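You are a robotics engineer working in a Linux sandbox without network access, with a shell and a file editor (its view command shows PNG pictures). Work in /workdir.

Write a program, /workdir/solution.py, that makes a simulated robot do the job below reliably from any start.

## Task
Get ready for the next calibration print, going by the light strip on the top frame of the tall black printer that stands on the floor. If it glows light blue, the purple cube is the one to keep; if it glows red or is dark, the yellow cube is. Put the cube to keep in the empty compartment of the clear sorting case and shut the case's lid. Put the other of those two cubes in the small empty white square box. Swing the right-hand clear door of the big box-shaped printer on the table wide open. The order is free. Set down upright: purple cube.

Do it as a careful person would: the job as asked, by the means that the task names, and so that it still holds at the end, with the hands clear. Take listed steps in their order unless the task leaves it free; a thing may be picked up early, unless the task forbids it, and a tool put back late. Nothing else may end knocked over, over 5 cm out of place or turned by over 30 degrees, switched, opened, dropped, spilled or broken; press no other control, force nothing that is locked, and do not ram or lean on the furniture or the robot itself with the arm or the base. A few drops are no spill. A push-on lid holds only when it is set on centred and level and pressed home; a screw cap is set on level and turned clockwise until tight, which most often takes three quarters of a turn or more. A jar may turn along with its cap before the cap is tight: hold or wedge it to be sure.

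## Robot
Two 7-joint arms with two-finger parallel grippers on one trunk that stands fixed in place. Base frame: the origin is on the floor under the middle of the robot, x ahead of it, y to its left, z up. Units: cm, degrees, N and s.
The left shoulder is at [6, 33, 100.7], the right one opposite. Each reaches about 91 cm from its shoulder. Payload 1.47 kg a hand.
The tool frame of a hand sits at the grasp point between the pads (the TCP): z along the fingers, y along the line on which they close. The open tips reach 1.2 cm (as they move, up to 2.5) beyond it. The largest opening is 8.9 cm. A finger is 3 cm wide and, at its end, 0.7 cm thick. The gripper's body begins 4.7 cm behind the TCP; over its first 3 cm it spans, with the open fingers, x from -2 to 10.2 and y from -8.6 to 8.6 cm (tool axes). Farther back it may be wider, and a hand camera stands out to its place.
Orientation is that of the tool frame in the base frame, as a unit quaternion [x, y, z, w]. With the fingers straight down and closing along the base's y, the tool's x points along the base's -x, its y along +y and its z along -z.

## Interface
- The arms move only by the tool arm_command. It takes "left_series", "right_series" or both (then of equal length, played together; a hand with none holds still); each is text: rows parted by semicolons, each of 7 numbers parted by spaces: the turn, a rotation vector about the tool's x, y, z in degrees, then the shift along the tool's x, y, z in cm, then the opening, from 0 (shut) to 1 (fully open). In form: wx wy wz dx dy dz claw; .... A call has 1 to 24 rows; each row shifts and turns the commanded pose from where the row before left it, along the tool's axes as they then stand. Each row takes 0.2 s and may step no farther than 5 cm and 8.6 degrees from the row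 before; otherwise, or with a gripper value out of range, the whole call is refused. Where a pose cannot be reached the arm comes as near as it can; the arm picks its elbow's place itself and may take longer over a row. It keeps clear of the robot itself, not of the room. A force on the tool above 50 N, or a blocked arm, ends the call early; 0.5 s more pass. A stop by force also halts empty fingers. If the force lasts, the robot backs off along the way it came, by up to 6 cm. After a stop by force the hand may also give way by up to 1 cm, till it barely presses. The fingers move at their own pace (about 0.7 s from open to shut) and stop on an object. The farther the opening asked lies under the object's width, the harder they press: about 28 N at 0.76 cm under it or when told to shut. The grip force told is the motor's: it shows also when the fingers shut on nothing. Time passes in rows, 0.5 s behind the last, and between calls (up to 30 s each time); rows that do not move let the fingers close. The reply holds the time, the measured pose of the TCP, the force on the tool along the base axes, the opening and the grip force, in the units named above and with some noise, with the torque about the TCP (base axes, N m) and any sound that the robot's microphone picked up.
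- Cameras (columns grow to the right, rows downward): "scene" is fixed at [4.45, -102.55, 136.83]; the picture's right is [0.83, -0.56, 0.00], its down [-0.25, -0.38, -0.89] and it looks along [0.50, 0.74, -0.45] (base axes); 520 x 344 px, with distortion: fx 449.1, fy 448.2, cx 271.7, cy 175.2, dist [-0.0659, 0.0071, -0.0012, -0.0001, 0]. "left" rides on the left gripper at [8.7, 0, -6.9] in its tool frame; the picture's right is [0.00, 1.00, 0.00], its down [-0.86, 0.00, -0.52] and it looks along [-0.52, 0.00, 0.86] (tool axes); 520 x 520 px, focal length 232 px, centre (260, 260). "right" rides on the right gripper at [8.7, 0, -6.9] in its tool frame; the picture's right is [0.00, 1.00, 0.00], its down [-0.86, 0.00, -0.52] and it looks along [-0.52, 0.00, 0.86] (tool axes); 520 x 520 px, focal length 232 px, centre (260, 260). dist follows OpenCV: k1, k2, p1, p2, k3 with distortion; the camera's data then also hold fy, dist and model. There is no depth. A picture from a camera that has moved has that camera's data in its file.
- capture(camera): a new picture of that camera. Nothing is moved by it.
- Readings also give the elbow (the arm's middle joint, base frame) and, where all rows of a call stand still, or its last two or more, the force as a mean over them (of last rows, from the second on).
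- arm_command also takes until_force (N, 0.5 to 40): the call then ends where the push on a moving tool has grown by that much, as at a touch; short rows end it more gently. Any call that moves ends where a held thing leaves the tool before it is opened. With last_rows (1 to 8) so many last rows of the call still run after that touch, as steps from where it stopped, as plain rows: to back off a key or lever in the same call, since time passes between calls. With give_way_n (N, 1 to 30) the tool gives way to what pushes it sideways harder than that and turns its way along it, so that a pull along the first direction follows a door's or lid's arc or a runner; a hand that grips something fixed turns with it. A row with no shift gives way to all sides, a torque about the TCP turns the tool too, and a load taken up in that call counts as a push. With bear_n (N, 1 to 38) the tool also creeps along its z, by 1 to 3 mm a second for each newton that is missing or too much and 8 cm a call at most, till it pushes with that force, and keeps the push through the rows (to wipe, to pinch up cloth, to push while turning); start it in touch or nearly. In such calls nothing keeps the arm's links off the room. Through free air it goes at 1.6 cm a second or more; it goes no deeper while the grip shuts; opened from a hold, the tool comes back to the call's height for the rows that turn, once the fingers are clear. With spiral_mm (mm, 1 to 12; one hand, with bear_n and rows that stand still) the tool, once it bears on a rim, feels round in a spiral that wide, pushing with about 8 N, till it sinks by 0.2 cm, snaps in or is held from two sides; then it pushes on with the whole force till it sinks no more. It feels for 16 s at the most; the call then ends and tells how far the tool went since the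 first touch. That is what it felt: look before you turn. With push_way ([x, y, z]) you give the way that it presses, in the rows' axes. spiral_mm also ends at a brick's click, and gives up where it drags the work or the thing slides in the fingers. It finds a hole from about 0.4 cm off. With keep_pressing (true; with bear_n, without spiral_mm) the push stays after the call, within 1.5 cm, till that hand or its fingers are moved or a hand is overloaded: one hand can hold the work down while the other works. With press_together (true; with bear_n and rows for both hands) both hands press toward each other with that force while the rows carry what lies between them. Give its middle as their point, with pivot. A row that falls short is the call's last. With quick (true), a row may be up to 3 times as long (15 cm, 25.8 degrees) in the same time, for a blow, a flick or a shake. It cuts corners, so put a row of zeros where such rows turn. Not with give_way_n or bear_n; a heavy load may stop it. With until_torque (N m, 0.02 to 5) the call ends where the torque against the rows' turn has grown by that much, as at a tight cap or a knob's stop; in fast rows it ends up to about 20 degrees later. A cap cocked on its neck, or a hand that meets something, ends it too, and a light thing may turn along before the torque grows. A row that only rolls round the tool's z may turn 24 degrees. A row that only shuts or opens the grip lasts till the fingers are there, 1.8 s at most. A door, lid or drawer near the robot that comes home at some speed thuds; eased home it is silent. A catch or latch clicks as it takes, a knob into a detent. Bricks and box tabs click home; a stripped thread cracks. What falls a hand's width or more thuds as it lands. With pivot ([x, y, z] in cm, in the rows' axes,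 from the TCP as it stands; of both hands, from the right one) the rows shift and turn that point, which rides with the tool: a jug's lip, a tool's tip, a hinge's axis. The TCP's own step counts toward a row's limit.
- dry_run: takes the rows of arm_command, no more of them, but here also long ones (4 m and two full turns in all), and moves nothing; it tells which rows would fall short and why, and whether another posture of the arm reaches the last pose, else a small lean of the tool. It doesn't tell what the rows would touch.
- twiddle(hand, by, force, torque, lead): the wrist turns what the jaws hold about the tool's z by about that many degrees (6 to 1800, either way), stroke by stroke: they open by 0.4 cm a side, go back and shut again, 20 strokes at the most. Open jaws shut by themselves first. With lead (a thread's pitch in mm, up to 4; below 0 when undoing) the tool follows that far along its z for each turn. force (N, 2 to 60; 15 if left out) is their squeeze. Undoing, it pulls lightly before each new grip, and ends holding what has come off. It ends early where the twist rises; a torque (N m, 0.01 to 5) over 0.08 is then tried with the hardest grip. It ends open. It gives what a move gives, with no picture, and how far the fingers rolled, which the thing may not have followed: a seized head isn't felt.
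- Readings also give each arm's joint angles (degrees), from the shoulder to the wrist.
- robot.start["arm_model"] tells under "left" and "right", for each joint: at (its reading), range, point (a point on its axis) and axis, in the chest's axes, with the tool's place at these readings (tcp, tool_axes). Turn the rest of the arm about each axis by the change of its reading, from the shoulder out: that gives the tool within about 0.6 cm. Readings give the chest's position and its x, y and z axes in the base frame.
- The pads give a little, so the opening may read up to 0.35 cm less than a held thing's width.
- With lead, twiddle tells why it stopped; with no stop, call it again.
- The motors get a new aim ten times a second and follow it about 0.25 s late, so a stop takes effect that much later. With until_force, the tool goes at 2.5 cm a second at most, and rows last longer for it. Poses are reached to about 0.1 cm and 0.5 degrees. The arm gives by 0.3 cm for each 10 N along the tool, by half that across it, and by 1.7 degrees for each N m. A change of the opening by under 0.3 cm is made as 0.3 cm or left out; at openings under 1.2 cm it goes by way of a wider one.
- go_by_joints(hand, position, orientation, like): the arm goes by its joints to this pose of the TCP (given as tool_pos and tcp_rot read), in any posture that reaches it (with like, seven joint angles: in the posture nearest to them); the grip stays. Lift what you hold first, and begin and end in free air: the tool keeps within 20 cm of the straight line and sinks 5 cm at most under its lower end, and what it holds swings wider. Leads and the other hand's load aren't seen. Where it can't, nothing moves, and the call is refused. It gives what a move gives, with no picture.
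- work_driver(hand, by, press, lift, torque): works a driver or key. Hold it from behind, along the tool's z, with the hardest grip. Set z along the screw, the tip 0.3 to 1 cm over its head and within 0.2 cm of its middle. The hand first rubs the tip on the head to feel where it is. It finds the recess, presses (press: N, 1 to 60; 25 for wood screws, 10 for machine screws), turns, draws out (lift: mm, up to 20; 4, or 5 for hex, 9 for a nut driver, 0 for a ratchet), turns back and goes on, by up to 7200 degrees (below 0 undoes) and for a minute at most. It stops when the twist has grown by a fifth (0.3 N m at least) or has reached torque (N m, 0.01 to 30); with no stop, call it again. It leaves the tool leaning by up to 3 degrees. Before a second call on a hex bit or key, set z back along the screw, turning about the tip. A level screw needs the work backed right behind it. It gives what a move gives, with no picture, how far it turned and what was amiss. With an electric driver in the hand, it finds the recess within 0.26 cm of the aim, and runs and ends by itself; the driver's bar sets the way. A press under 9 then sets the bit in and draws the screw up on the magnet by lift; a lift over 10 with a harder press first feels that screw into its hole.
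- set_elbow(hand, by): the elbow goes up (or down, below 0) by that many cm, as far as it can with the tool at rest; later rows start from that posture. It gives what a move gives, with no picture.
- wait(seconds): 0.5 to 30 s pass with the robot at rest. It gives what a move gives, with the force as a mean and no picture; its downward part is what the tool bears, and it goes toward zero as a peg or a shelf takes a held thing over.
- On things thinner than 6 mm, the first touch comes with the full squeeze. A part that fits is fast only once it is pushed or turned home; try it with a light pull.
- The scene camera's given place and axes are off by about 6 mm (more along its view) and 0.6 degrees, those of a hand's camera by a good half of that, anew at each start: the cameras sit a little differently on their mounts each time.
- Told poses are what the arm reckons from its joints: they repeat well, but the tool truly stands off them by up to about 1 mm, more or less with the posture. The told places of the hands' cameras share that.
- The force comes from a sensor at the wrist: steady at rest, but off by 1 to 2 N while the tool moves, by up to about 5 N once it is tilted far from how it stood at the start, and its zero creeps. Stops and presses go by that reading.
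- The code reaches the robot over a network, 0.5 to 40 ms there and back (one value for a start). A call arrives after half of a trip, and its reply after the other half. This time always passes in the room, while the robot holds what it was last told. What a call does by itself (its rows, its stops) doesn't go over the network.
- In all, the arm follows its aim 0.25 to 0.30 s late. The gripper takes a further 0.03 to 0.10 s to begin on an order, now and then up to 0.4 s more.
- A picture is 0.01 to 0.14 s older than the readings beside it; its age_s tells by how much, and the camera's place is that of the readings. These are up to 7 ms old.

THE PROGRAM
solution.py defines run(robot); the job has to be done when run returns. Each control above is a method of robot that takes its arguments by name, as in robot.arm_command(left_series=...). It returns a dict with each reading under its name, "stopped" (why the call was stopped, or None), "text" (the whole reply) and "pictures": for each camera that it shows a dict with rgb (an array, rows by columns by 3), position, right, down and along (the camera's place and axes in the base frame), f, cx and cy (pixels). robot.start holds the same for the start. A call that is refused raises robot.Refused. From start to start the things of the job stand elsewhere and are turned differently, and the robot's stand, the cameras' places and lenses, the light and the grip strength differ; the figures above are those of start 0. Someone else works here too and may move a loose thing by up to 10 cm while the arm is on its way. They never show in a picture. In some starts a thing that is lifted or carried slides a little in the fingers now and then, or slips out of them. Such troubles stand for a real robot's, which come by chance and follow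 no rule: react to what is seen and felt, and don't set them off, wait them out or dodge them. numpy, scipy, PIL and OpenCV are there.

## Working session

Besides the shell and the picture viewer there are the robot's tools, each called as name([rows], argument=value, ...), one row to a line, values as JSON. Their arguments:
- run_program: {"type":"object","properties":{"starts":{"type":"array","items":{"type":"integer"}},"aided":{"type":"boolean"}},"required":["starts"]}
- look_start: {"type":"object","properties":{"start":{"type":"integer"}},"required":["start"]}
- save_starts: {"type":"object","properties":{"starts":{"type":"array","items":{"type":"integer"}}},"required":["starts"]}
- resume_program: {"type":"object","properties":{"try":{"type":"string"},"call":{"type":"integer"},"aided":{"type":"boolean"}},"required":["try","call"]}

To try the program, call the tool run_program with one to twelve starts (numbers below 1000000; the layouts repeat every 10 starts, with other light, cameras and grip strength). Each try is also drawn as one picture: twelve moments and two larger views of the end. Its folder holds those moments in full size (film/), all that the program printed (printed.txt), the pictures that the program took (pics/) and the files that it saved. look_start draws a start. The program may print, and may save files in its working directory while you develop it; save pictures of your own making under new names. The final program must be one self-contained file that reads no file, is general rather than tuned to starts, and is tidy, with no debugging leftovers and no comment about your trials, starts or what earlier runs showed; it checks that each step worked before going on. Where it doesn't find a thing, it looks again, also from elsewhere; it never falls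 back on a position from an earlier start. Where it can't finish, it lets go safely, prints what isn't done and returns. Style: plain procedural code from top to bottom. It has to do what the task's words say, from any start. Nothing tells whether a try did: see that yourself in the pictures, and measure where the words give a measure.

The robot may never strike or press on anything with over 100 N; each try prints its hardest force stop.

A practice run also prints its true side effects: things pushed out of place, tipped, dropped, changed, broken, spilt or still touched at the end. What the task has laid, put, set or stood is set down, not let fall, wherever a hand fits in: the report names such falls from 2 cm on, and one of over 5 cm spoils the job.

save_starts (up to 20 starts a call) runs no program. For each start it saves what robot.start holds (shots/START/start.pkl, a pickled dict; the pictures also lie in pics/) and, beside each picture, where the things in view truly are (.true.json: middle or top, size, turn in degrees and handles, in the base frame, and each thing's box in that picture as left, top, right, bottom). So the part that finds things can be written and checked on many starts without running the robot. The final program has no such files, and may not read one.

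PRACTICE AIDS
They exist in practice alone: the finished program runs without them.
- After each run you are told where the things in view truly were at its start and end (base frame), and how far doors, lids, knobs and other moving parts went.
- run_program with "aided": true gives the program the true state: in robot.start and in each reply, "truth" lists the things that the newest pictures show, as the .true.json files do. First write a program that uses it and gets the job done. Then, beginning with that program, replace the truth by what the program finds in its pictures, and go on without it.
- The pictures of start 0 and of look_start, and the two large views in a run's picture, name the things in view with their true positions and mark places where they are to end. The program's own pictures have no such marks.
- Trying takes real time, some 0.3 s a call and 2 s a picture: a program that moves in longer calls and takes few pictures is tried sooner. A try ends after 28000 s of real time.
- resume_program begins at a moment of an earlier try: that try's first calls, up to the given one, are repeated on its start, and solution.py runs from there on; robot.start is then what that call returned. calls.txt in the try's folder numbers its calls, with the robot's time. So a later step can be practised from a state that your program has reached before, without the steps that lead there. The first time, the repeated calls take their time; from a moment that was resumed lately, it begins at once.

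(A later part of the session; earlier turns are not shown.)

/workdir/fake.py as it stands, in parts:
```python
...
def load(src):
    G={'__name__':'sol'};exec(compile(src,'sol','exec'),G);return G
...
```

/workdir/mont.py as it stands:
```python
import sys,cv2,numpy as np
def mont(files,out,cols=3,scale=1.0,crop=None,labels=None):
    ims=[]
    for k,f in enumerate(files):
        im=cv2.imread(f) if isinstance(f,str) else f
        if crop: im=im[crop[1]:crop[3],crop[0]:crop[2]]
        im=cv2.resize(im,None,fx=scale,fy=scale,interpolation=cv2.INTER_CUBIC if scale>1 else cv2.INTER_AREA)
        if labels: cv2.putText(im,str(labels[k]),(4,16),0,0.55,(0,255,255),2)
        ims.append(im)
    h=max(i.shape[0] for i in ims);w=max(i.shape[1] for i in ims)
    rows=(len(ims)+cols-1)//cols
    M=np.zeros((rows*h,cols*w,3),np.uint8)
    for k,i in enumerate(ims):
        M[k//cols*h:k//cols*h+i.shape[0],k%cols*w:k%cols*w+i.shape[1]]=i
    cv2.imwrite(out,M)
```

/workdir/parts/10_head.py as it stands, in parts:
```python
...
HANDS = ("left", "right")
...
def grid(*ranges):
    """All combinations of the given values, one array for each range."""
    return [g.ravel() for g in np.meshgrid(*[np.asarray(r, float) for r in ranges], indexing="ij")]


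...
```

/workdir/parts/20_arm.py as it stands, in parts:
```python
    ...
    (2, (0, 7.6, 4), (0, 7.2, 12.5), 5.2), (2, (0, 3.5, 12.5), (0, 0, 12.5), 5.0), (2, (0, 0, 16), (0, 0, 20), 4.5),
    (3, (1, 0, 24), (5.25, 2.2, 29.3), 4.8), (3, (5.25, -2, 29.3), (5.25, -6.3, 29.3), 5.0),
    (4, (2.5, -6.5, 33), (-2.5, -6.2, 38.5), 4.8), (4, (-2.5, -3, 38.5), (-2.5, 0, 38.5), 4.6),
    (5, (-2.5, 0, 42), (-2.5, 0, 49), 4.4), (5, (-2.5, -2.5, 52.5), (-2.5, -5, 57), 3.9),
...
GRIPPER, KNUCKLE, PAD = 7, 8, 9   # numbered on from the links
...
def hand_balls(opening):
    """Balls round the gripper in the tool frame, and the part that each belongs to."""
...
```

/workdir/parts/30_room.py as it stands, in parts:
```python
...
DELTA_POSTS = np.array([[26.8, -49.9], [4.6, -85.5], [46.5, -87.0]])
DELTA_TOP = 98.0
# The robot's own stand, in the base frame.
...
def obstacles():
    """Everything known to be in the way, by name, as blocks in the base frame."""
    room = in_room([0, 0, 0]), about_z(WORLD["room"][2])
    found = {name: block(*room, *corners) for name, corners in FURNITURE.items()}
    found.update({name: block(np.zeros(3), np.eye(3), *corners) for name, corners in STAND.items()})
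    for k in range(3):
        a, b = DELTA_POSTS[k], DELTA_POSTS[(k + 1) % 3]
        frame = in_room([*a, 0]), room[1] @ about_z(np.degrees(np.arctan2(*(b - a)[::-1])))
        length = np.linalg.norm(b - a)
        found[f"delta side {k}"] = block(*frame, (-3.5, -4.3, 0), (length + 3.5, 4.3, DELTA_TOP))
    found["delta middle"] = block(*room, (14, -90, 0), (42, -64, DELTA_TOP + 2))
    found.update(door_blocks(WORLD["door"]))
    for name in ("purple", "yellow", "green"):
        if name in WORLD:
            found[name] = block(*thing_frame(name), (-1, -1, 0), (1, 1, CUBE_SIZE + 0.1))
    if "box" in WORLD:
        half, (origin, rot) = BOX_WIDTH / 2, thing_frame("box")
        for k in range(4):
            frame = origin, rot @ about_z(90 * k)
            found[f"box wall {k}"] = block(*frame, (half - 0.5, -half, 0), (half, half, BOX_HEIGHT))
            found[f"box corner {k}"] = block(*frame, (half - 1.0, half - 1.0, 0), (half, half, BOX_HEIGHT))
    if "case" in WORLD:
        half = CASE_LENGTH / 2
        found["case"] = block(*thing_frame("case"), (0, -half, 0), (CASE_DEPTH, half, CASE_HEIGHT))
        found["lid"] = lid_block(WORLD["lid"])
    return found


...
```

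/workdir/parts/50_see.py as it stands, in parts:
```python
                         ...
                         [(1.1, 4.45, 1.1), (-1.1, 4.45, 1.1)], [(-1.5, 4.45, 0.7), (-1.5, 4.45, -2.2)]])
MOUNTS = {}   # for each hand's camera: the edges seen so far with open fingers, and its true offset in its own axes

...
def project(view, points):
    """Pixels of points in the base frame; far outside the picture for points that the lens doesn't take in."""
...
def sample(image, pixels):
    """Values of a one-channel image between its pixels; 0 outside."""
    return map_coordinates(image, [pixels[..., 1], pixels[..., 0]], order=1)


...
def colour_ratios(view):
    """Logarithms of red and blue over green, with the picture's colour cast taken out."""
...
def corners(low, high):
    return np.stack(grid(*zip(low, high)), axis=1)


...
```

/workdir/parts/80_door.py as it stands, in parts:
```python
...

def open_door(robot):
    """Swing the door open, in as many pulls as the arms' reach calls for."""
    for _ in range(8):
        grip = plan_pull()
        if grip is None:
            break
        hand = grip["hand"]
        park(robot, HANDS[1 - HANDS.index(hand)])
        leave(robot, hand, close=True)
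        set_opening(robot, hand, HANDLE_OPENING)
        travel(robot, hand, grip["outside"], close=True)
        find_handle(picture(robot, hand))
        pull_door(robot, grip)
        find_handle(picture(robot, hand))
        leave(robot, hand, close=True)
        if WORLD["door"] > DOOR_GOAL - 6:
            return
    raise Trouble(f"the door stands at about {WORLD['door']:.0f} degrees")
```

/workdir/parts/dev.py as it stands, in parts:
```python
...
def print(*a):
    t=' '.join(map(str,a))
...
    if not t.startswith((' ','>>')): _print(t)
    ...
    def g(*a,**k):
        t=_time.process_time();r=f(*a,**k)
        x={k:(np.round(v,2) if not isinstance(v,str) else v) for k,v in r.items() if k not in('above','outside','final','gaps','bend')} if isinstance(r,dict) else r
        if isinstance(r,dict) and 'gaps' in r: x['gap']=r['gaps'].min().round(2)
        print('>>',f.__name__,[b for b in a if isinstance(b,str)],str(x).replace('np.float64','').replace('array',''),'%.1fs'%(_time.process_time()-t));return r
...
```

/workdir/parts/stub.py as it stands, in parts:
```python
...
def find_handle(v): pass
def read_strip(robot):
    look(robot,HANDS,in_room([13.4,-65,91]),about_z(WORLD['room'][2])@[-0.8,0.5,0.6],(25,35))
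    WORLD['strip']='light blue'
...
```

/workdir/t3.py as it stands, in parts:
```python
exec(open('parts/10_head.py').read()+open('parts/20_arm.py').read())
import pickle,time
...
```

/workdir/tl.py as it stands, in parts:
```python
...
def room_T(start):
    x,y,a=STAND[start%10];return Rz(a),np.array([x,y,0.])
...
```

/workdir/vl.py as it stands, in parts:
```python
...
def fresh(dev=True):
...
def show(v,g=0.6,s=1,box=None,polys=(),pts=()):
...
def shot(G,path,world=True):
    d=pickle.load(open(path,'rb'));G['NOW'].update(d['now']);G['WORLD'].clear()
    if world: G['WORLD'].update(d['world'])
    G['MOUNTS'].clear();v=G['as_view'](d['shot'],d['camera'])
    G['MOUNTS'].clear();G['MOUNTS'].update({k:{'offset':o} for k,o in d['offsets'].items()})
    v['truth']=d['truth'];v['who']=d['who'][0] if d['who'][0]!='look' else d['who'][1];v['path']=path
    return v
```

View /workdir/v/a.png

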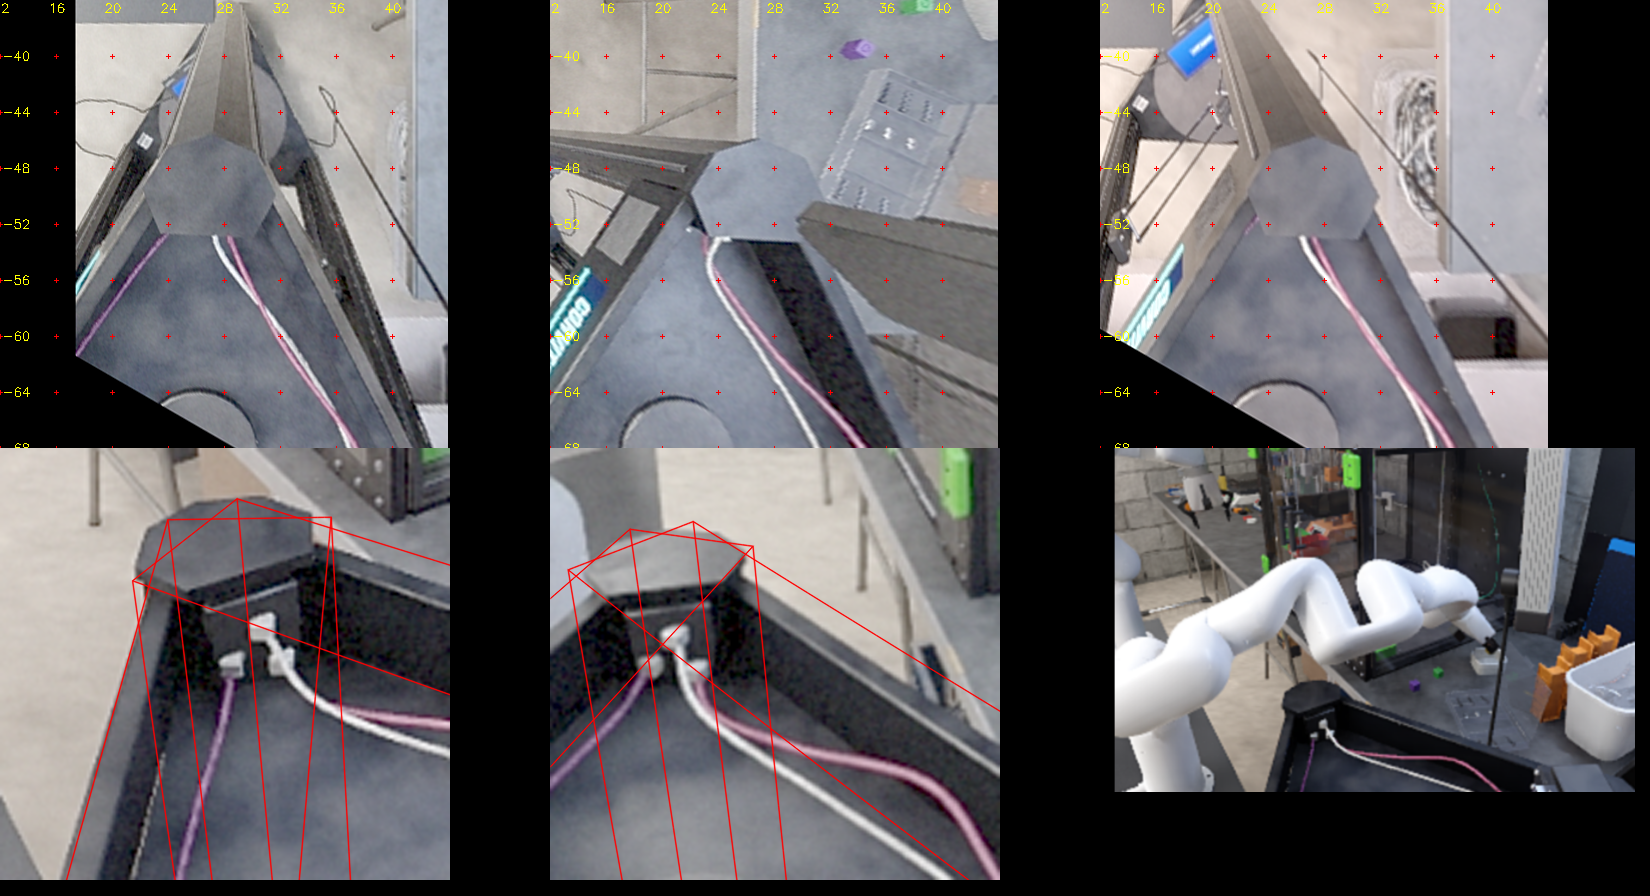

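```bash
cd /workdir && python - <<'EOF'
p='parts/30_room.py';s=open(p).read()
s=s.replace("DELTA_TOP = 98.0","DELTA_TOP = 99.5").replace("(-3.5, -4.3, 0), (length + 3.5, 4.3, DELTA_TOP)","(-4.8, -5.5, 0), (length + 4.8, 5.5, DELTA_TOP)").replace("DELTA_TOP + 2","DELTA_TOP + 1")
open(p,'w').write(s)
p='parts/20_arm.py';s=open(p).read()
s=s.replace("(3, (5.25, -2, 29.3), (5.25, -6.3, 29.3), 5.0)","(3, (5.25, -2, 29.3), (5.25, -6.3, 29.3), 5.5)").replace("(4, (2.5, -6.5, 33), (-2.5, -6.2, 38.5), 4.8)","(4, (2.5, -6.5, 33), (-2.5, -6.2, 38.5), 5.2)")
open(p,'w').write(s)
p='parts/50_see.py';s=open(p).read()
s+='''

def unhidden(view, pixels):
    """Whether pixels lie in the picture and clear of the hand that carries the camera."""
    if "free" not in view:
        view["free"] = np.ones(view["brightness"].shape, np.float32)
        if view["camera"] in HANDS:
            (pos, rot), (balls, parts) = view["tool"], hand_balls(view["opening"])
            for part, side in zip(*grid((KNUCKLE, PAD), (-1, 1))):
                group = balls[(np.array(parts) == part) & (side * balls[:, 1] > 0)]
                points = (group[:, None, :3] + group[:, None, 3:] * corners((-1.1,) * 3, (1.1,) * 3)).reshape(-1, 3)
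                points = np.r_[points, [[1.2, side * 1.2, -5.0]]] if part == KNUCKLE else points
                cv2.fillConvexPoly(view["free"], cv2.convexHull(np.int32(project(view, pos + points @ rot.T))), 0)
            view["free"][GRIPPER_ROW:] = 0
    return sample(view["free"], pixels) > 0.99
'''
s=s.replace("MOUNTS = {} ","GRIPPER_ROW = 425   # the gripper's body fills a hand camera's picture from about this row down\nMOUNTS = {} ")
open(p,'w').write(s)
EOF
cat >> vl.py <<'EOF'
def things(G,v,green=None):
    """truth in a saved view by my names; cubes told apart by size and colour"""
    out={}
    for t in v['truth'] or []:
        n=t['name']
        if n=='test cube':
            if t['size'][2]>2.05: n='purple'
            else:
                X=G['to_room'](t['centre']);g=GREEN[int(v['path'].split('start')[1].split('/')[0])%10]
                n='green' if np.hypot(X[0]-g[0],X[1]-g[1])<1.3 else 'yellow'
            out[n]=np.array([*t['centre'][:2],t['yaw'],t['centre'][2]])
        if n=='mould box': out['box']=np.array([*t['centre'][:2],t['yaw'],0])
        if n=='sorting case lid': out['case']=np.array([*t['pivot'][:2],np.degrees(np.arctan2(t['axis'][1],t['axis'][0]))+90,0])
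    return out
GREEN={}
def _greens():
    for f in sorted(glob.glob('/workdir/runs/01[23]*/shot02.pkl')):
        i=int(f.split('start')[1].split('/')[0]);d=pickle.load(open(f,'rb'));R,T=tl.room_T(i)
        for t in d['truth']:
            if t['name']=='test cube' and t['size'][2]<2.05 and np.hypot(*np.subtract(t['centre'][:2],d['world']['yellow'][:2]))>1.5: GREEN[i%10]=((np.array(t['centre'])-T)@R)[:2]
_greens()
def shots(*pats): return [f for p in pats for f in sorted(glob.glob(f'/workdir/runs/{p}/shot*.pkl'))]
EOF
cat > t21.py <<'EOF'
from vl import *
G=fresh();globals().update({k:G[k] for k in G if not k.startswith('__')})
print(GREEN)
import matplotlib;matplotlib.use('Agg');import matplotlib.pyplot as plt
fig,ax=plt.subplots(1,1,figsize=(7,7));ims=[]
for f in shots('012*','013*'):
    v=shot(G,f)
    if v['who'] in('read_strip','open_door'): continue
    r=colour_ratios(v)
    k=np.random.randint(0,425,(2,600));ax.plot(r[0][k[0],k[1]+47],r[1][k[0],k[1]+47],',',color='k',alpha=.3)
    for n,t in things(G,v).items():
        if n in('box','case'): continue
        P=project(v,[t[0],t[1],t[3]]+np.random.uniform(-.5,.5,(12,3)))
        P=P[unhidden(v,P)];ax.plot(sample(r[0],P),sample(r[1],P),'.',ms=2,color={'yellow':'orange'}.get(n,n))
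    if f.endswith(('21/shot03.pkl','21/shot04.pkl','21/shot02.pkl','21/shot09.pkl')):
        unhidden(v,np.zeros((1,2)));im=show(v);im[v['free']==0,2]=160;ims.append(im)
ax.grid();ax.set_xlim(-1.3,1.3);ax.set_ylim(-2,1.5);plt.tight_layout();plt.savefig('v/b.png',dpi=75)
mont(ims+[cv2.imread('v/b.png')],'v/a.png',5,0.75)
EOF
python t21.py
```

```text
Traceback (most recent call last):
  File "/workdir/t21.py", line 1, in <module>
    from vl import *
  File "/workdir/vl.py", line 47, in <module>
    _greens()
    ~~~~~~~^^
  File "/workdir/vl.py", line 46, in _greens
    if t['name']=='test cube' and t['size'][2]<2.05 and np.hypot(*np.subtract(t['centre'][:2],d['world']['yellow'][:2]))>1.5: GREEN[i%10]=((np.array(t['centre'])-T)@R)[:2]
                                                                                              ~~~~~~~~~~^^^^^^^^^^
KeyError: 'yellow'
```

View /workdir/v/a.png

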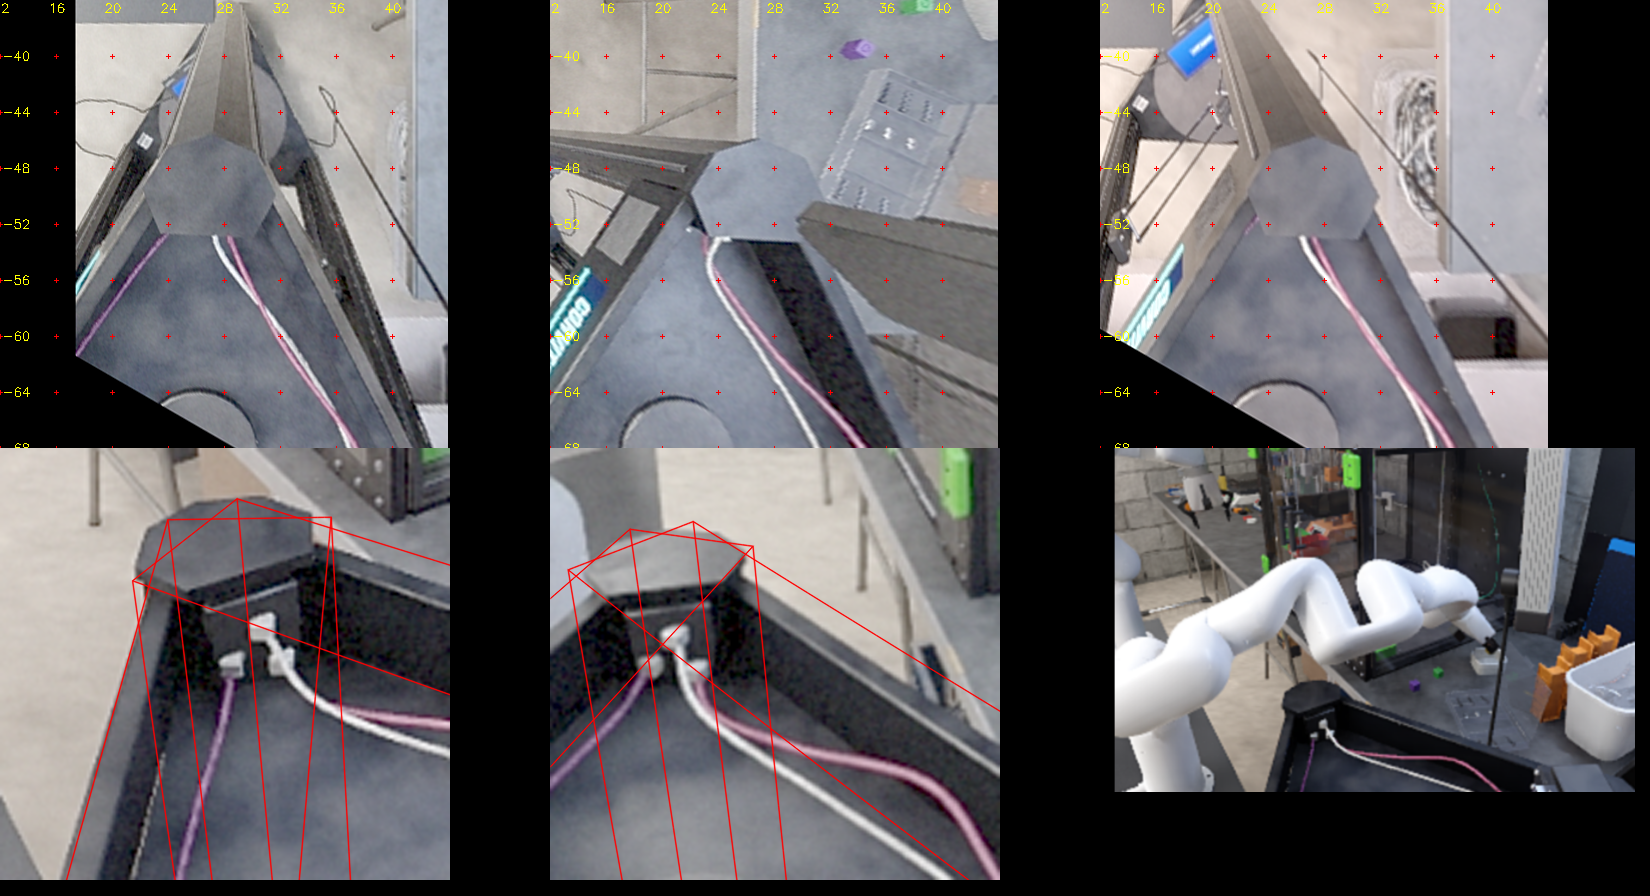

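```bash
cd /workdir && ls && wc -l parts/*.py && cat parts/10_head.py parts/50_see.py
```

```text
body.py
fake.py
kin.py
mk.sh
mont.py
o1.txt
o2.txt
parts
pics
runs
shots
solution.py
start0
t1.py
t10.py
t11.py
t12.py
t13.py
t14.py
t15.py
t16.py
t17.py
t18.py
t19.py
t2.py
t20.py
t21.py
t3.py
t4.py
t5.py
t6.py
t7.py
t8.py
t9.py
tl.py
v
vl.py
x1.py
x2.py
x3.py
x4.py
xlib.py
   73 parts/10_head.py
  139 parts/20_arm.py
  165 parts/30_room.py
  242 parts/40_move.py
  134 parts/50_see.py
   40 parts/52_aim.py
   70 parts/54_room.py
   14 parts/56_find.py
  139 parts/60_cubes.py
  112 parts/65_carry.py
   87 parts/70_lid.py
  111 parts/80_door.py
   56 parts/90_run.py
   49 parts/dev.py
   38 parts/stub.py
 1469 total
"""Sort two test cubes by the delta printer's light strip, shut the sorting case, open the box printer's door.

Units are cm, degrees and N. "Room" coordinates are tied to the box printer and are found from the pictures.
"""
import cv2
import numpy as np
from scipy.ndimage import map_coordinates
from scipy.optimize import least_squares, minimize
from scipy.spatial.transform import Rotation

HANDS = ("left", "right")
UP = np.array([0.0, 0.0, 1.0])
RNG = np.random.default_rng(0)

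NOW = {}     # the robot's latest readings
WORLD = {}   # what has been found so far: the room's pose, the cubes, the box, the case, the door


class Trouble(Exception):
    """A step that could not be carried out."""


def unit(v):
    v = np.asarray(v, float)
    return v / np.linalg.norm(v, axis=-1, keepdims=True)


def turn(axis, angle):
    """Rotation matrices about one axis, for one angle or an array of them."""
    x, y, z = axis
    k = np.array([[0, -z, y], [z, 0, -x], [-y, x, 0]], float)
    a = np.radians(np.asarray(angle, float))[..., None, None]
    return np.eye(3) + np.sin(a) * k + (1 - np.cos(a)) * (k @ k)


def about_z(angle):
    return turn((0, 0, 1), angle)


def about_y(angle):
    return turn((0, 1, 0), angle)


def rotate(rot, v):
    return (rot @ np.asarray(v, float)[..., None])[..., 0]


def flip(rot):
    return np.swapaxes(rot, -1, -2)


def turn_between(a, b):
    """Rotation vectors (radians, base axes) that take orientations a to b."""
    return Rotation.from_matrix(b @ flip(a)).as_rotvec()


def grid(*ranges):
    """All combinations of the given values, one array for each range."""
    return [g.ravel() for g in np.meshgrid(*[np.asarray(r, float) for r in ranges], indexing="ij")]


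def wrap(angle, period=360.0):
    return (angle + period / 2) % period - period / 2


def pointing(heading, tilt, flipped=0):
    """Tool with level jaws, leaning by tilt from straight down so that its fingers point along heading.

    The camera is on the lower side; flipped puts it on the upper side.
    """
    return about_z(heading) @ about_y(180 - np.asarray(tilt, float)) @ about_z(180 * np.asarray(flipped, float))




# ---------------------------------------------------------------- pictures

CAMERA_PLACE = np.array([8.66, 0, -6.95])
CAMERA_AXES = np.array([[0, 1, 0], [-0.856, 0, -0.517], [-0.517, 0, 0.856]])   # right, down, along; in the tool frame
# Outline of an open finger as its camera sees it: two ends of each edge, the finger lying on the way's right.
FINGER_EDGES = np.array([[(1.5, 5.1, -2.3), (1.5, 5.1, 0.8)], [(1.5, 5.05, 1.1), (1.5, 4.65, 1.1)],
                         [(1.1, 4.45, 1.1), (-1.1, 4.45, 1.1)], [(-1.5, 4.45, 0.7), (-1.5, 4.45, -2.2)]])
GRIPPER_ROW = 425   # the gripper's body fills a hand camera's picture from about this row down
MOUNTS = {}   # for each hand's camera: the edges seen so far with open fingers, and its true offset in its own axes


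def as_view(shot, camera):
    """A picture with what is needed to measure in it."""
    view = {"camera": camera, "rgb": shot["rgb"], "told place": np.array(shot["position"], float),
            "axes": np.array([shot["right"], shot["down"], shot["along"]], float),
            "focal": np.array([shot["f"], shot.get("fy", shot["f"])]), "centre": np.array([shot["cx"], shot["cy"]]) - 0.5,
            "distortion": np.array(shot.get("dist", np.zeros(5)), float)}
    view["brightness"] = np.log(shot["rgb"].astype(np.float32).mean(2) + 12)
    if camera in HANDS:
        view.update(tool=hand_pose(camera), opening=NOW[camera + "_opening"])
        if view["opening"] > FULL_OPENING - 0.1:
            calibrate(view)
    return view


def picture(robot, camera):
    return as_view(robot.capture(camera=camera)["pictures"][camera], camera)


def eye(view):
    return view["told place"] + MOUNTS.get(view["camera"], {}).get("offset", np.zeros(3)) @ view["axes"]


def project(view, points):
    """Pixels of points in the base frame; far outside the picture for points that the lens doesn't take in."""
    local = (np.asarray(points, float) - eye(view)) @ view["axes"].T
    x, y = np.moveaxis(local[..., :2] / np.maximum(local[..., 2:], 1e-3), -1, 0)
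    k1, k2, p1, p2, k3 = view["distortion"]
    r = np.minimum(x * x + y * y, 1.5)
    gain = 1 + r * (k1 + r * (k2 + r * k3))
    bent = np.stack([x * gain + 2 * p1 * x * y + p2 * (r + 2 * x * x), y * gain + p1 * (r + 2 * y * y) + 2 * p2 * x * y], -1)
    return np.where(local[..., 2:] > 0.5, view["centre"] + view["focal"] * bent, -1e4)


def on_level(view, pixels, height):
    """Where the lines of sight through pixels reach a height."""
    flat = (np.reshape(pixels, (-1, 1, 2)) - view["centre"]) / view["focal"]
    rays = np.c_[cv2.undistortPoints(flat, np.eye(3), view["distortion"])[:, 0], np.ones(len(flat))] @ view["axes"]
    return eye(view) + rays * ((height - eye(view)[2]) / rays[:, 2])[:, None]


def sample(image, pixels):
    """Values of a one-channel image between its pixels; 0 outside."""
    return map_coordinates(image, [pixels[..., 1], pixels[..., 0]], order=1)


def in_picture(view, pixels, margin=2):
    return np.all((pixels > margin) & (pixels < np.array(view["rgb"].shape[1::-1]) - 1 - margin), axis=-1)


def slopes(image, blur=0.9, strong=0.04):
    """The gradient of an image as two images, with strong edges counting no more than clear ones."""
    dy, dx = np.gradient(cv2.GaussianBlur(image, (0, 0), blur))
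    return np.array([dx, dy]) / (np.hypot(dx, dy) + strong)


def edge_strength(gradient, pixels):
    """How much brighter it gets toward the right of lines (... x points x 2), at each of their points."""
    way = np.gradient(pixels, axis=-2)
    way /= np.linalg.norm(way, axis=-1, keepdims=True) + 1e-9
    return sample(gradient[1], pixels) * way[..., 0] - sample(gradient[0], pixels) * way[..., 1]


def polish(score, start, steps):
    """Climb from start to the nearest peak of score."""
    simplex = np.r_[[start], start + np.diag(steps)]
    return minimize(lambda x: -score(x), start, method="Nelder-Mead",
                    options={"initial_simplex": simplex, "xatol": 0.004, "fatol": 1e-3}).x


def calibrate(view):
    """Find how far a hand's camera sits from its told place, by where its pictures show the open fingers."""
    mount = MOUNTS.setdefault(view["camera"], {"edges": 0, "count": 0})
    mount["edges"], mount["count"] = mount["edges"] + slopes(view["brightness"], strong=0.1), mount["count"] + 1
    edges = np.r_[FINGER_EDGES, FINGER_EDGES[:, ::-1] * [1, -1, 1]]
    outline = (np.linspace(edges[:, 0], edges[:, 1], 12, axis=1) - CAMERA_PLACE) @ CAMERA_AXES.T

    def match(offset):
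        local = outline - offset[..., None, None, :]
        strength = edge_strength(mount["edges"], view["centre"] + view["focal"] * local[..., :2] / local[..., 2:])
        return strength.sum((-1, -2)) / mount["count"] - 6 * (offset ** 2).sum(-1)

    offsets = np.stack(grid(np.arange(-0.6, 0.61, 0.06), np.arange(-0.66, 0.67, 0.11), np.arange(-0.66, 0.67, 0.11)), 1)
    mount["offset"] = polish(match, offsets[match(offsets).argmax()], [0.04] * 3)
    mount["match"] = match(mount["offset"])


def colour_ratios(view):
    """Logarithms of red and blue over green, with the picture's colour cast taken out."""
    if "ratios" not in view:
        logs = np.log(cv2.GaussianBlur(view["rgb"].astype(np.float32), (0, 0), 0.6) + 10)
        ratios = np.array([logs[..., 0] - logs[..., 1], logs[..., 2] - logs[..., 1]])
        view["ratios"] = ratios - np.median(ratios[:, logs[..., 1] > np.log(60)], axis=1)[:, None, None]
    return view["ratios"]


def corners(low, high):
    return np.stack(grid(*zip(low, high)), axis=1)


def silhouette(pixels, count=48):
    """Evenly spaced points round the convex hull of pixels, with its inside on their right."""
    hull = pixels[cv2.convexHull(pixels.astype(np.float32), returnPoints=False)[:, 0]]
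    hull = np.r_[hull, hull[:1]]
    along = np.r_[0, np.cumsum(np.linalg.norm(np.diff(hull, axis=0), axis=1))]
    spots = (np.arange(count) + 0.5) / count * along[-1]
    return np.stack([np.interp(spots, along, hull[:, 0]), np.interp(spots, along, hull[:, 1])], axis=-1)


def unhidden(view, pixels):
    """Whether pixels lie in the picture and clear of the hand that carries the camera."""
    if "free" not in view:
        view["free"] = np.ones(view["brightness"].shape, np.float32)
        if view["camera"] in HANDS:
            (pos, rot), (balls, parts) = view["tool"], hand_balls(view["opening"])
            for part, side in zip(*grid((KNUCKLE, PAD), (-1, 1))):
                group = balls[(np.array(parts) == part) & (side * balls[:, 1] > 0)]
                points = (group[:, None, :3] + group[:, None, 3:] * corners((-1.1,) * 3, (1.1,) * 3)).reshape(-1, 3)
                points = np.r_[points, [[1.2, side * 1.2, -5.0]]] if part == KNUCKLE else points
                cv2.fillConvexPoly(view["free"], cv2.convexHull(np.int32(project(view, pos + points @ rot.T))), 0)
            view["free"][GRIPPER_ROW:] = 0
    return sample(view["free"], pixels) > 0.99
```

```bash
cd /workdir && cat vl.py && cat t21.py && cat parts/stub.py parts/dev.py
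```

```text
import fake,glob,time,sys,json,pickle,os,numpy as np,cv2
from mont import mont
import tl
np.set_printoptions(precision=2,suppress=True,linewidth=170)
def fresh(dev=True):
    return fake.load(''.join(open(f).read() for f in sorted(glob.glob('/workdir/parts/[1-9]*.py'))))
def start_views(G,i):
    s=tl.st(i);G['NOW'].update(s);G['MOUNTS'].clear();G['WORLD'].clear()
    return {c:G['as_view'](p,c) for c,p in s['pictures'].items()}
def start_truth(i,c): return json.load(open(glob.glob(f'/workdir/shots/{i}/pics/*{c}.true.json')[0]))['things']
def show(v,g=0.6,s=1,box=None,polys=(),pts=()):
    im=(255*(v['rgb'][:,:,::-1]/255.)**g).astype(np.uint8);x0=y0=0
    if box: x0,y0,x1,y1=map(int,box);x0=max(x0,0);y0=max(y0,0);im=im[y0:y1,x0:x1]
    im=cv2.resize(np.ascontiguousarray(im),None,fx=s,fy=s,interpolation=cv2.INTER_CUBIC)
    T=lambda p:np.int32(np.clip(((np.asarray(p)-(x0,y0)+.5)*s-.5),-2e4,2e4)*16)
    for p in polys:
        if np.abs(p).max()<3000: cv2.polylines(im,[T(p)],False,(0,0,255),1,cv2.LINE_AA,4)
    for p in pts: cv2.circle(im,tuple(T(p)),40,(255,0,255),1,cv2.LINE_AA,4)
    return im
def shot(G,path,world=True):
    d=pickle.load(open(path,'rb'));G['NOW'].update(d['now']);G['WORLD'].clear()
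    if world: G['WORLD'].update(d['world'])
    G['MOUNTS'].clear();v=G['as_view'](d['shot'],d['camera'])
    G['MOUNTS'].clear();G['MOUNTS'].update({k:{'offset':o} for k,o in d['offsets'].items()})
    v['truth']=d['truth'];v['who']=d['who'][0] if d['who'][0]!='look' else d['who'][1];v['path']=path
    return v
def things(G,v,green=None):
    """truth in a saved view by my names; cubes told apart by size and colour"""
    out={}
    for t in v['truth'] or []:
        n=t['name']
        if n=='test cube':
            if t['size'][2]>2.05: n='purple'
            else:
                X=G['to_room'](t['centre']);g=GREEN[int(v['path'].split('start')[1].split('/')[0])%10]
                n='green' if np.hypot(X[0]-g[0],X[1]-g[1])<1.3 else 'yellow'
            out[n]=np.array([*t['centre'][:2],t['yaw'],t['centre'][2]])
        if n=='mould box': out['box']=np.array([*t['centre'][:2],t['yaw'],0])
        if n=='sorting case lid': out['case']=np.array([*t['pivot'][:2],np.degrees(np.arctan2(t['axis'][1],t['axis'][0]))+90,0])
    return out
GREEN={}
def _greens():
    for f in sorted(glob.glob('/workdir/runs/01[23]*/shot02.pkl')):
        i=int(f.split('start')[1].split('/')[0]);d=pickle.load(open(f,'rb'));R,T=tl.room_T(i)
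        for t in d['truth']:
            if t['name']=='test cube' and t['size'][2]<2.05 and np.hypot(*np.subtract(t['centre'][:2],d['world']['yellow'][:2]))>1.5: GREEN[i%10]=((np.array(t['centre'])-T)@R)[:2]
_greens()
def shots(*pats): return [f for p in pats for f in sorted(glob.glob(f'/workdir/runs/{p}/shot*.pkl'))]
from vl import *
G=fresh();globals().update({k:G[k] for k in G if not k.startswith('__')})
print(GREEN)
import matplotlib;matplotlib.use('Agg');import matplotlib.pyplot as plt
fig,ax=plt.subplots(1,1,figsize=(7,7));ims=[]
for f in shots('012*','013*'):
    v=shot(G,f)
    if v['who'] in('read_strip','open_door'): continue
    r=colour_ratios(v)
    k=np.random.randint(0,425,(2,600));ax.plot(r[0][k[0],k[1]+47],r[1][k[0],k[1]+47],',',color='k',alpha=.3)
    for n,t in things(G,v).items():
        if n in('box','case'): continue
        P=project(v,[t[0],t[1],t[3]]+np.random.uniform(-.5,.5,(12,3)))
        P=P[unhidden(v,P)];ax.plot(sample(r[0],P),sample(r[1],P),'.',ms=2,color={'yellow':'orange'}.get(n,n))
    if f.endswith(('21/shot03.pkl','21/shot04.pkl','21/shot02.pkl','21/shot09.pkl')):
        unhidden(v,np.zeros((1,2)));im=show(v);im[v['free']==0,2]=160;ims.append(im)
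ax.grid();ax.set_xlim(-1.3,1.3);ax.set_ylim(-2,1.5);plt.tight_layout();plt.savefig('v/b.png',dpi=75)
mont(ims+[cv2.imread('v/b.png')],'v/a.png',5,0.75)
def name_of(t):
    n=t['name']
    if n=='test cube':
        if t['size'][2]>2.05: return 'purple'
        d=lambda k:np.hypot(*np.subtract(t['centre'][:2],WORLD[k][:2]))
        if 'yellow' not in WORLD: return 'yellow'
        if 'green' not in WORLD: return 'green' if d('yellow')>1.5 else 'yellow'
        return 'green' if d('green')<1.5 else 'yellow'
    return {'mould box':'box','sorting case lid':'case'}.get(n)
def note_things(p,held=None):
    seen=set()
    for t in p.get('truth') or []:
        n=name_of(t)
        if n==held and n and 'tool' in p:
            pos,rot=p['tool'];print('   held',(np.array(t['centre'])-pos)@rot,'tilt',t['tilt'])
        if not n or n==held: continue
        new=(*t['pivot'][:2],np.degrees(np.arctan2(t['axis'][1],t['axis'][0]))+90) if n=='case' else (*t['centre'][:2],t['yaw'])
        if n in WORLD and np.hypot(*np.subtract(new,WORLD[n])[:2])>0.15: print('MOVED' if n!=WORLD.get('moving') or np.hypot(*np.subtract(new,WORLD[n])[:2])>1.2 else '  moved','t=%.0f'%NOW['time'],n,np.array(WORLD[n]),'->',np.array(new),t.get('tilt'),t['centre'][2])
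        WORLD[n]=new;seen.add(n)
    print('   seen',seen)
    return seen
def search(robot,name):
    print('SEARCH',name)
    for t in ([70,-37,72],[80,-38,72],[62,-45,72]):
        if name in note_things(look(robot,HANDS,in_room(t),about_z(WORLD['room'][2])@[-0.4,-0.2,1],(26,36))): return
    raise Trouble('lost '+name)
def find_handle(v): pass
def read_strip(robot):
    look(robot,HANDS,in_room([13.4,-65,91]),about_z(WORLD['room'][2])@[-0.8,0.5,0.6],(25,35))
    WORLD['strip']='light blue'
def survey(robot):
    for t in robot.start['truth']:
        note_things({'truth':[t]}) if name_of(t) else 0
    WORLD['compartment']=2.43
    d=[np.linalg.norm((shoulder(h)-in_room([70,-38,0]))[:2]) for h in HANDS]
    hand=HANDS[int(np.argmin(d))] if WORLD['room'][2]<20 else 'left'
    park(robot,HANDS[1-HANDS.index(hand)])
    note_things(look(robot,[hand],in_room([72,-39,72]),about_z(WORLD['room'][2])@[-0.4,-0.1,1],(28,38)))
import time as _time, pickle as _pk
np.set_printoptions(precision=2,suppress=True,linewidth=170)
_print=print
def print(*a):
    t=' '.join(map(str,a))
    with open('log.txt','a') as f: f.write(t+'\n')
    if not t.startswith((' ','>>')): _print(t)
_order=order
def order(robot,control,**a):
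    h=a.get('hand') or ('left' if 'left_series' in a else 'right')
    r=_order(robot,control,**a)
    x=''
    if control=='go_by_joints': x='err %.1f gap %.1f'%(abs(joints(h)-a['like']).max(),clearance(h,joints(h))[0])
    if control=='arm_command': x='rows %d %s'%(a[h+'_series'].count(';')+1,{k:v for k,v in a.items() if 'series' not in k} or '')
    extra=[l for l in r['text'].split('\n') if not any(l.startswith(k) for k in('time','left_','right_','chest','left joints','right joints'))]
    print('  t=%.1f'%NOW['time'],control[:3],h[0],np.array(NOW[h+'_tool_pos']),' '.join('%d'%v for v in joints(h)),'F',NOW[h+'_contact_force'],'o',NOW[h+'_opening'],'g',NOW[h+'_gripper_force'],x,(r['stopped'] or '')[11:85],[e for e in extra if e and not e.startswith(('stopped','hardest','stops so'))] or '')
    st=r['stopped'] or ''
    if st and 'as much as was asked' not in st or 'leant' in r['text']: _print('STOP t=%.0f'%NOW['time'],st[:110])
    return r
def why_gap(hand,q,opening=None,without=(),touching=(),close=False,instead=None):
    opening = NOW[hand + "_opening"] if opening is None else opening
    m,r,l=arm_balls(hand,q,opening);out=[]
    credit=close*np.interp(l,[6,7,8,9],[0,.8,1.5,1.7])
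    for name,b in {**obstacles(),**(instead or {})}.items():
        if name in without: continue
        g=block_gap(m,r,*b)[0];use=(l>(1 if name in STAND else 0))&((l<9)|(name not in touching))
        k=np.where(use,g+credit,99).argmin();out.append((round(float(g[k]+credit[k]),1),name,'L%d'%l[k],'raw %.1f'%g[k]))
    return sorted(out)[:3]
_LOG=[]
def picture(robot,camera):
    import sys
    r=robot.capture(camera=camera);p=r['pictures'][camera]
    d={'shot':p,'camera':camera,'truth':r.get('truth'),'now':{k:v for k,v in NOW.items() if k not in('pictures','truth','arm_model')},
       'world':{k:v for k,v in WORLD.items() if 'views' not in k},'who':[f.f_code.co_name for f in (sys._getframe(1),sys._getframe(2))],
       'offsets':{k:m['offset'] for k,m in MOUNTS.items()}}
    v=as_view(p,camera);v['truth']=r.get('truth')
    d['offsets']={k:m['offset'] for k,m in MOUNTS.items()}
    _LOG.append(1)
    if type(robot).__name__!='Fake': _pk.dump(d,open('shot%02d.pkl'%len(_LOG),'wb'))
    print('  picture',len(_LOG),camera,d['who'])
    return v
def _traced(f):
    def g(*a,**k):
        t=_time.process_time();r=f(*a,**k)
        x={k:(np.round(v,2) if not isinstance(v,str) else v) for k,v in r.items() if k not in('above','outside','final','gaps','bend')} if isinstance(r,dict) else r
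        if isinstance(r,dict) and 'gaps' in r: x['gap']=r['gaps'].min().round(2)
        print('>>',f.__name__,[b for b in a if isinstance(b,str)],str(x).replace('np.float64','').replace('array',''),'%.1fs'%(_time.process_time()-t));return r
    return g
for _n in ('plan_transfer','replan_carry','plan_lid_push','plan_pull','attempt','locate_room','press_lid','take_cube','pull_door'): globals()[_n]=_traced(globals()[_n])
```

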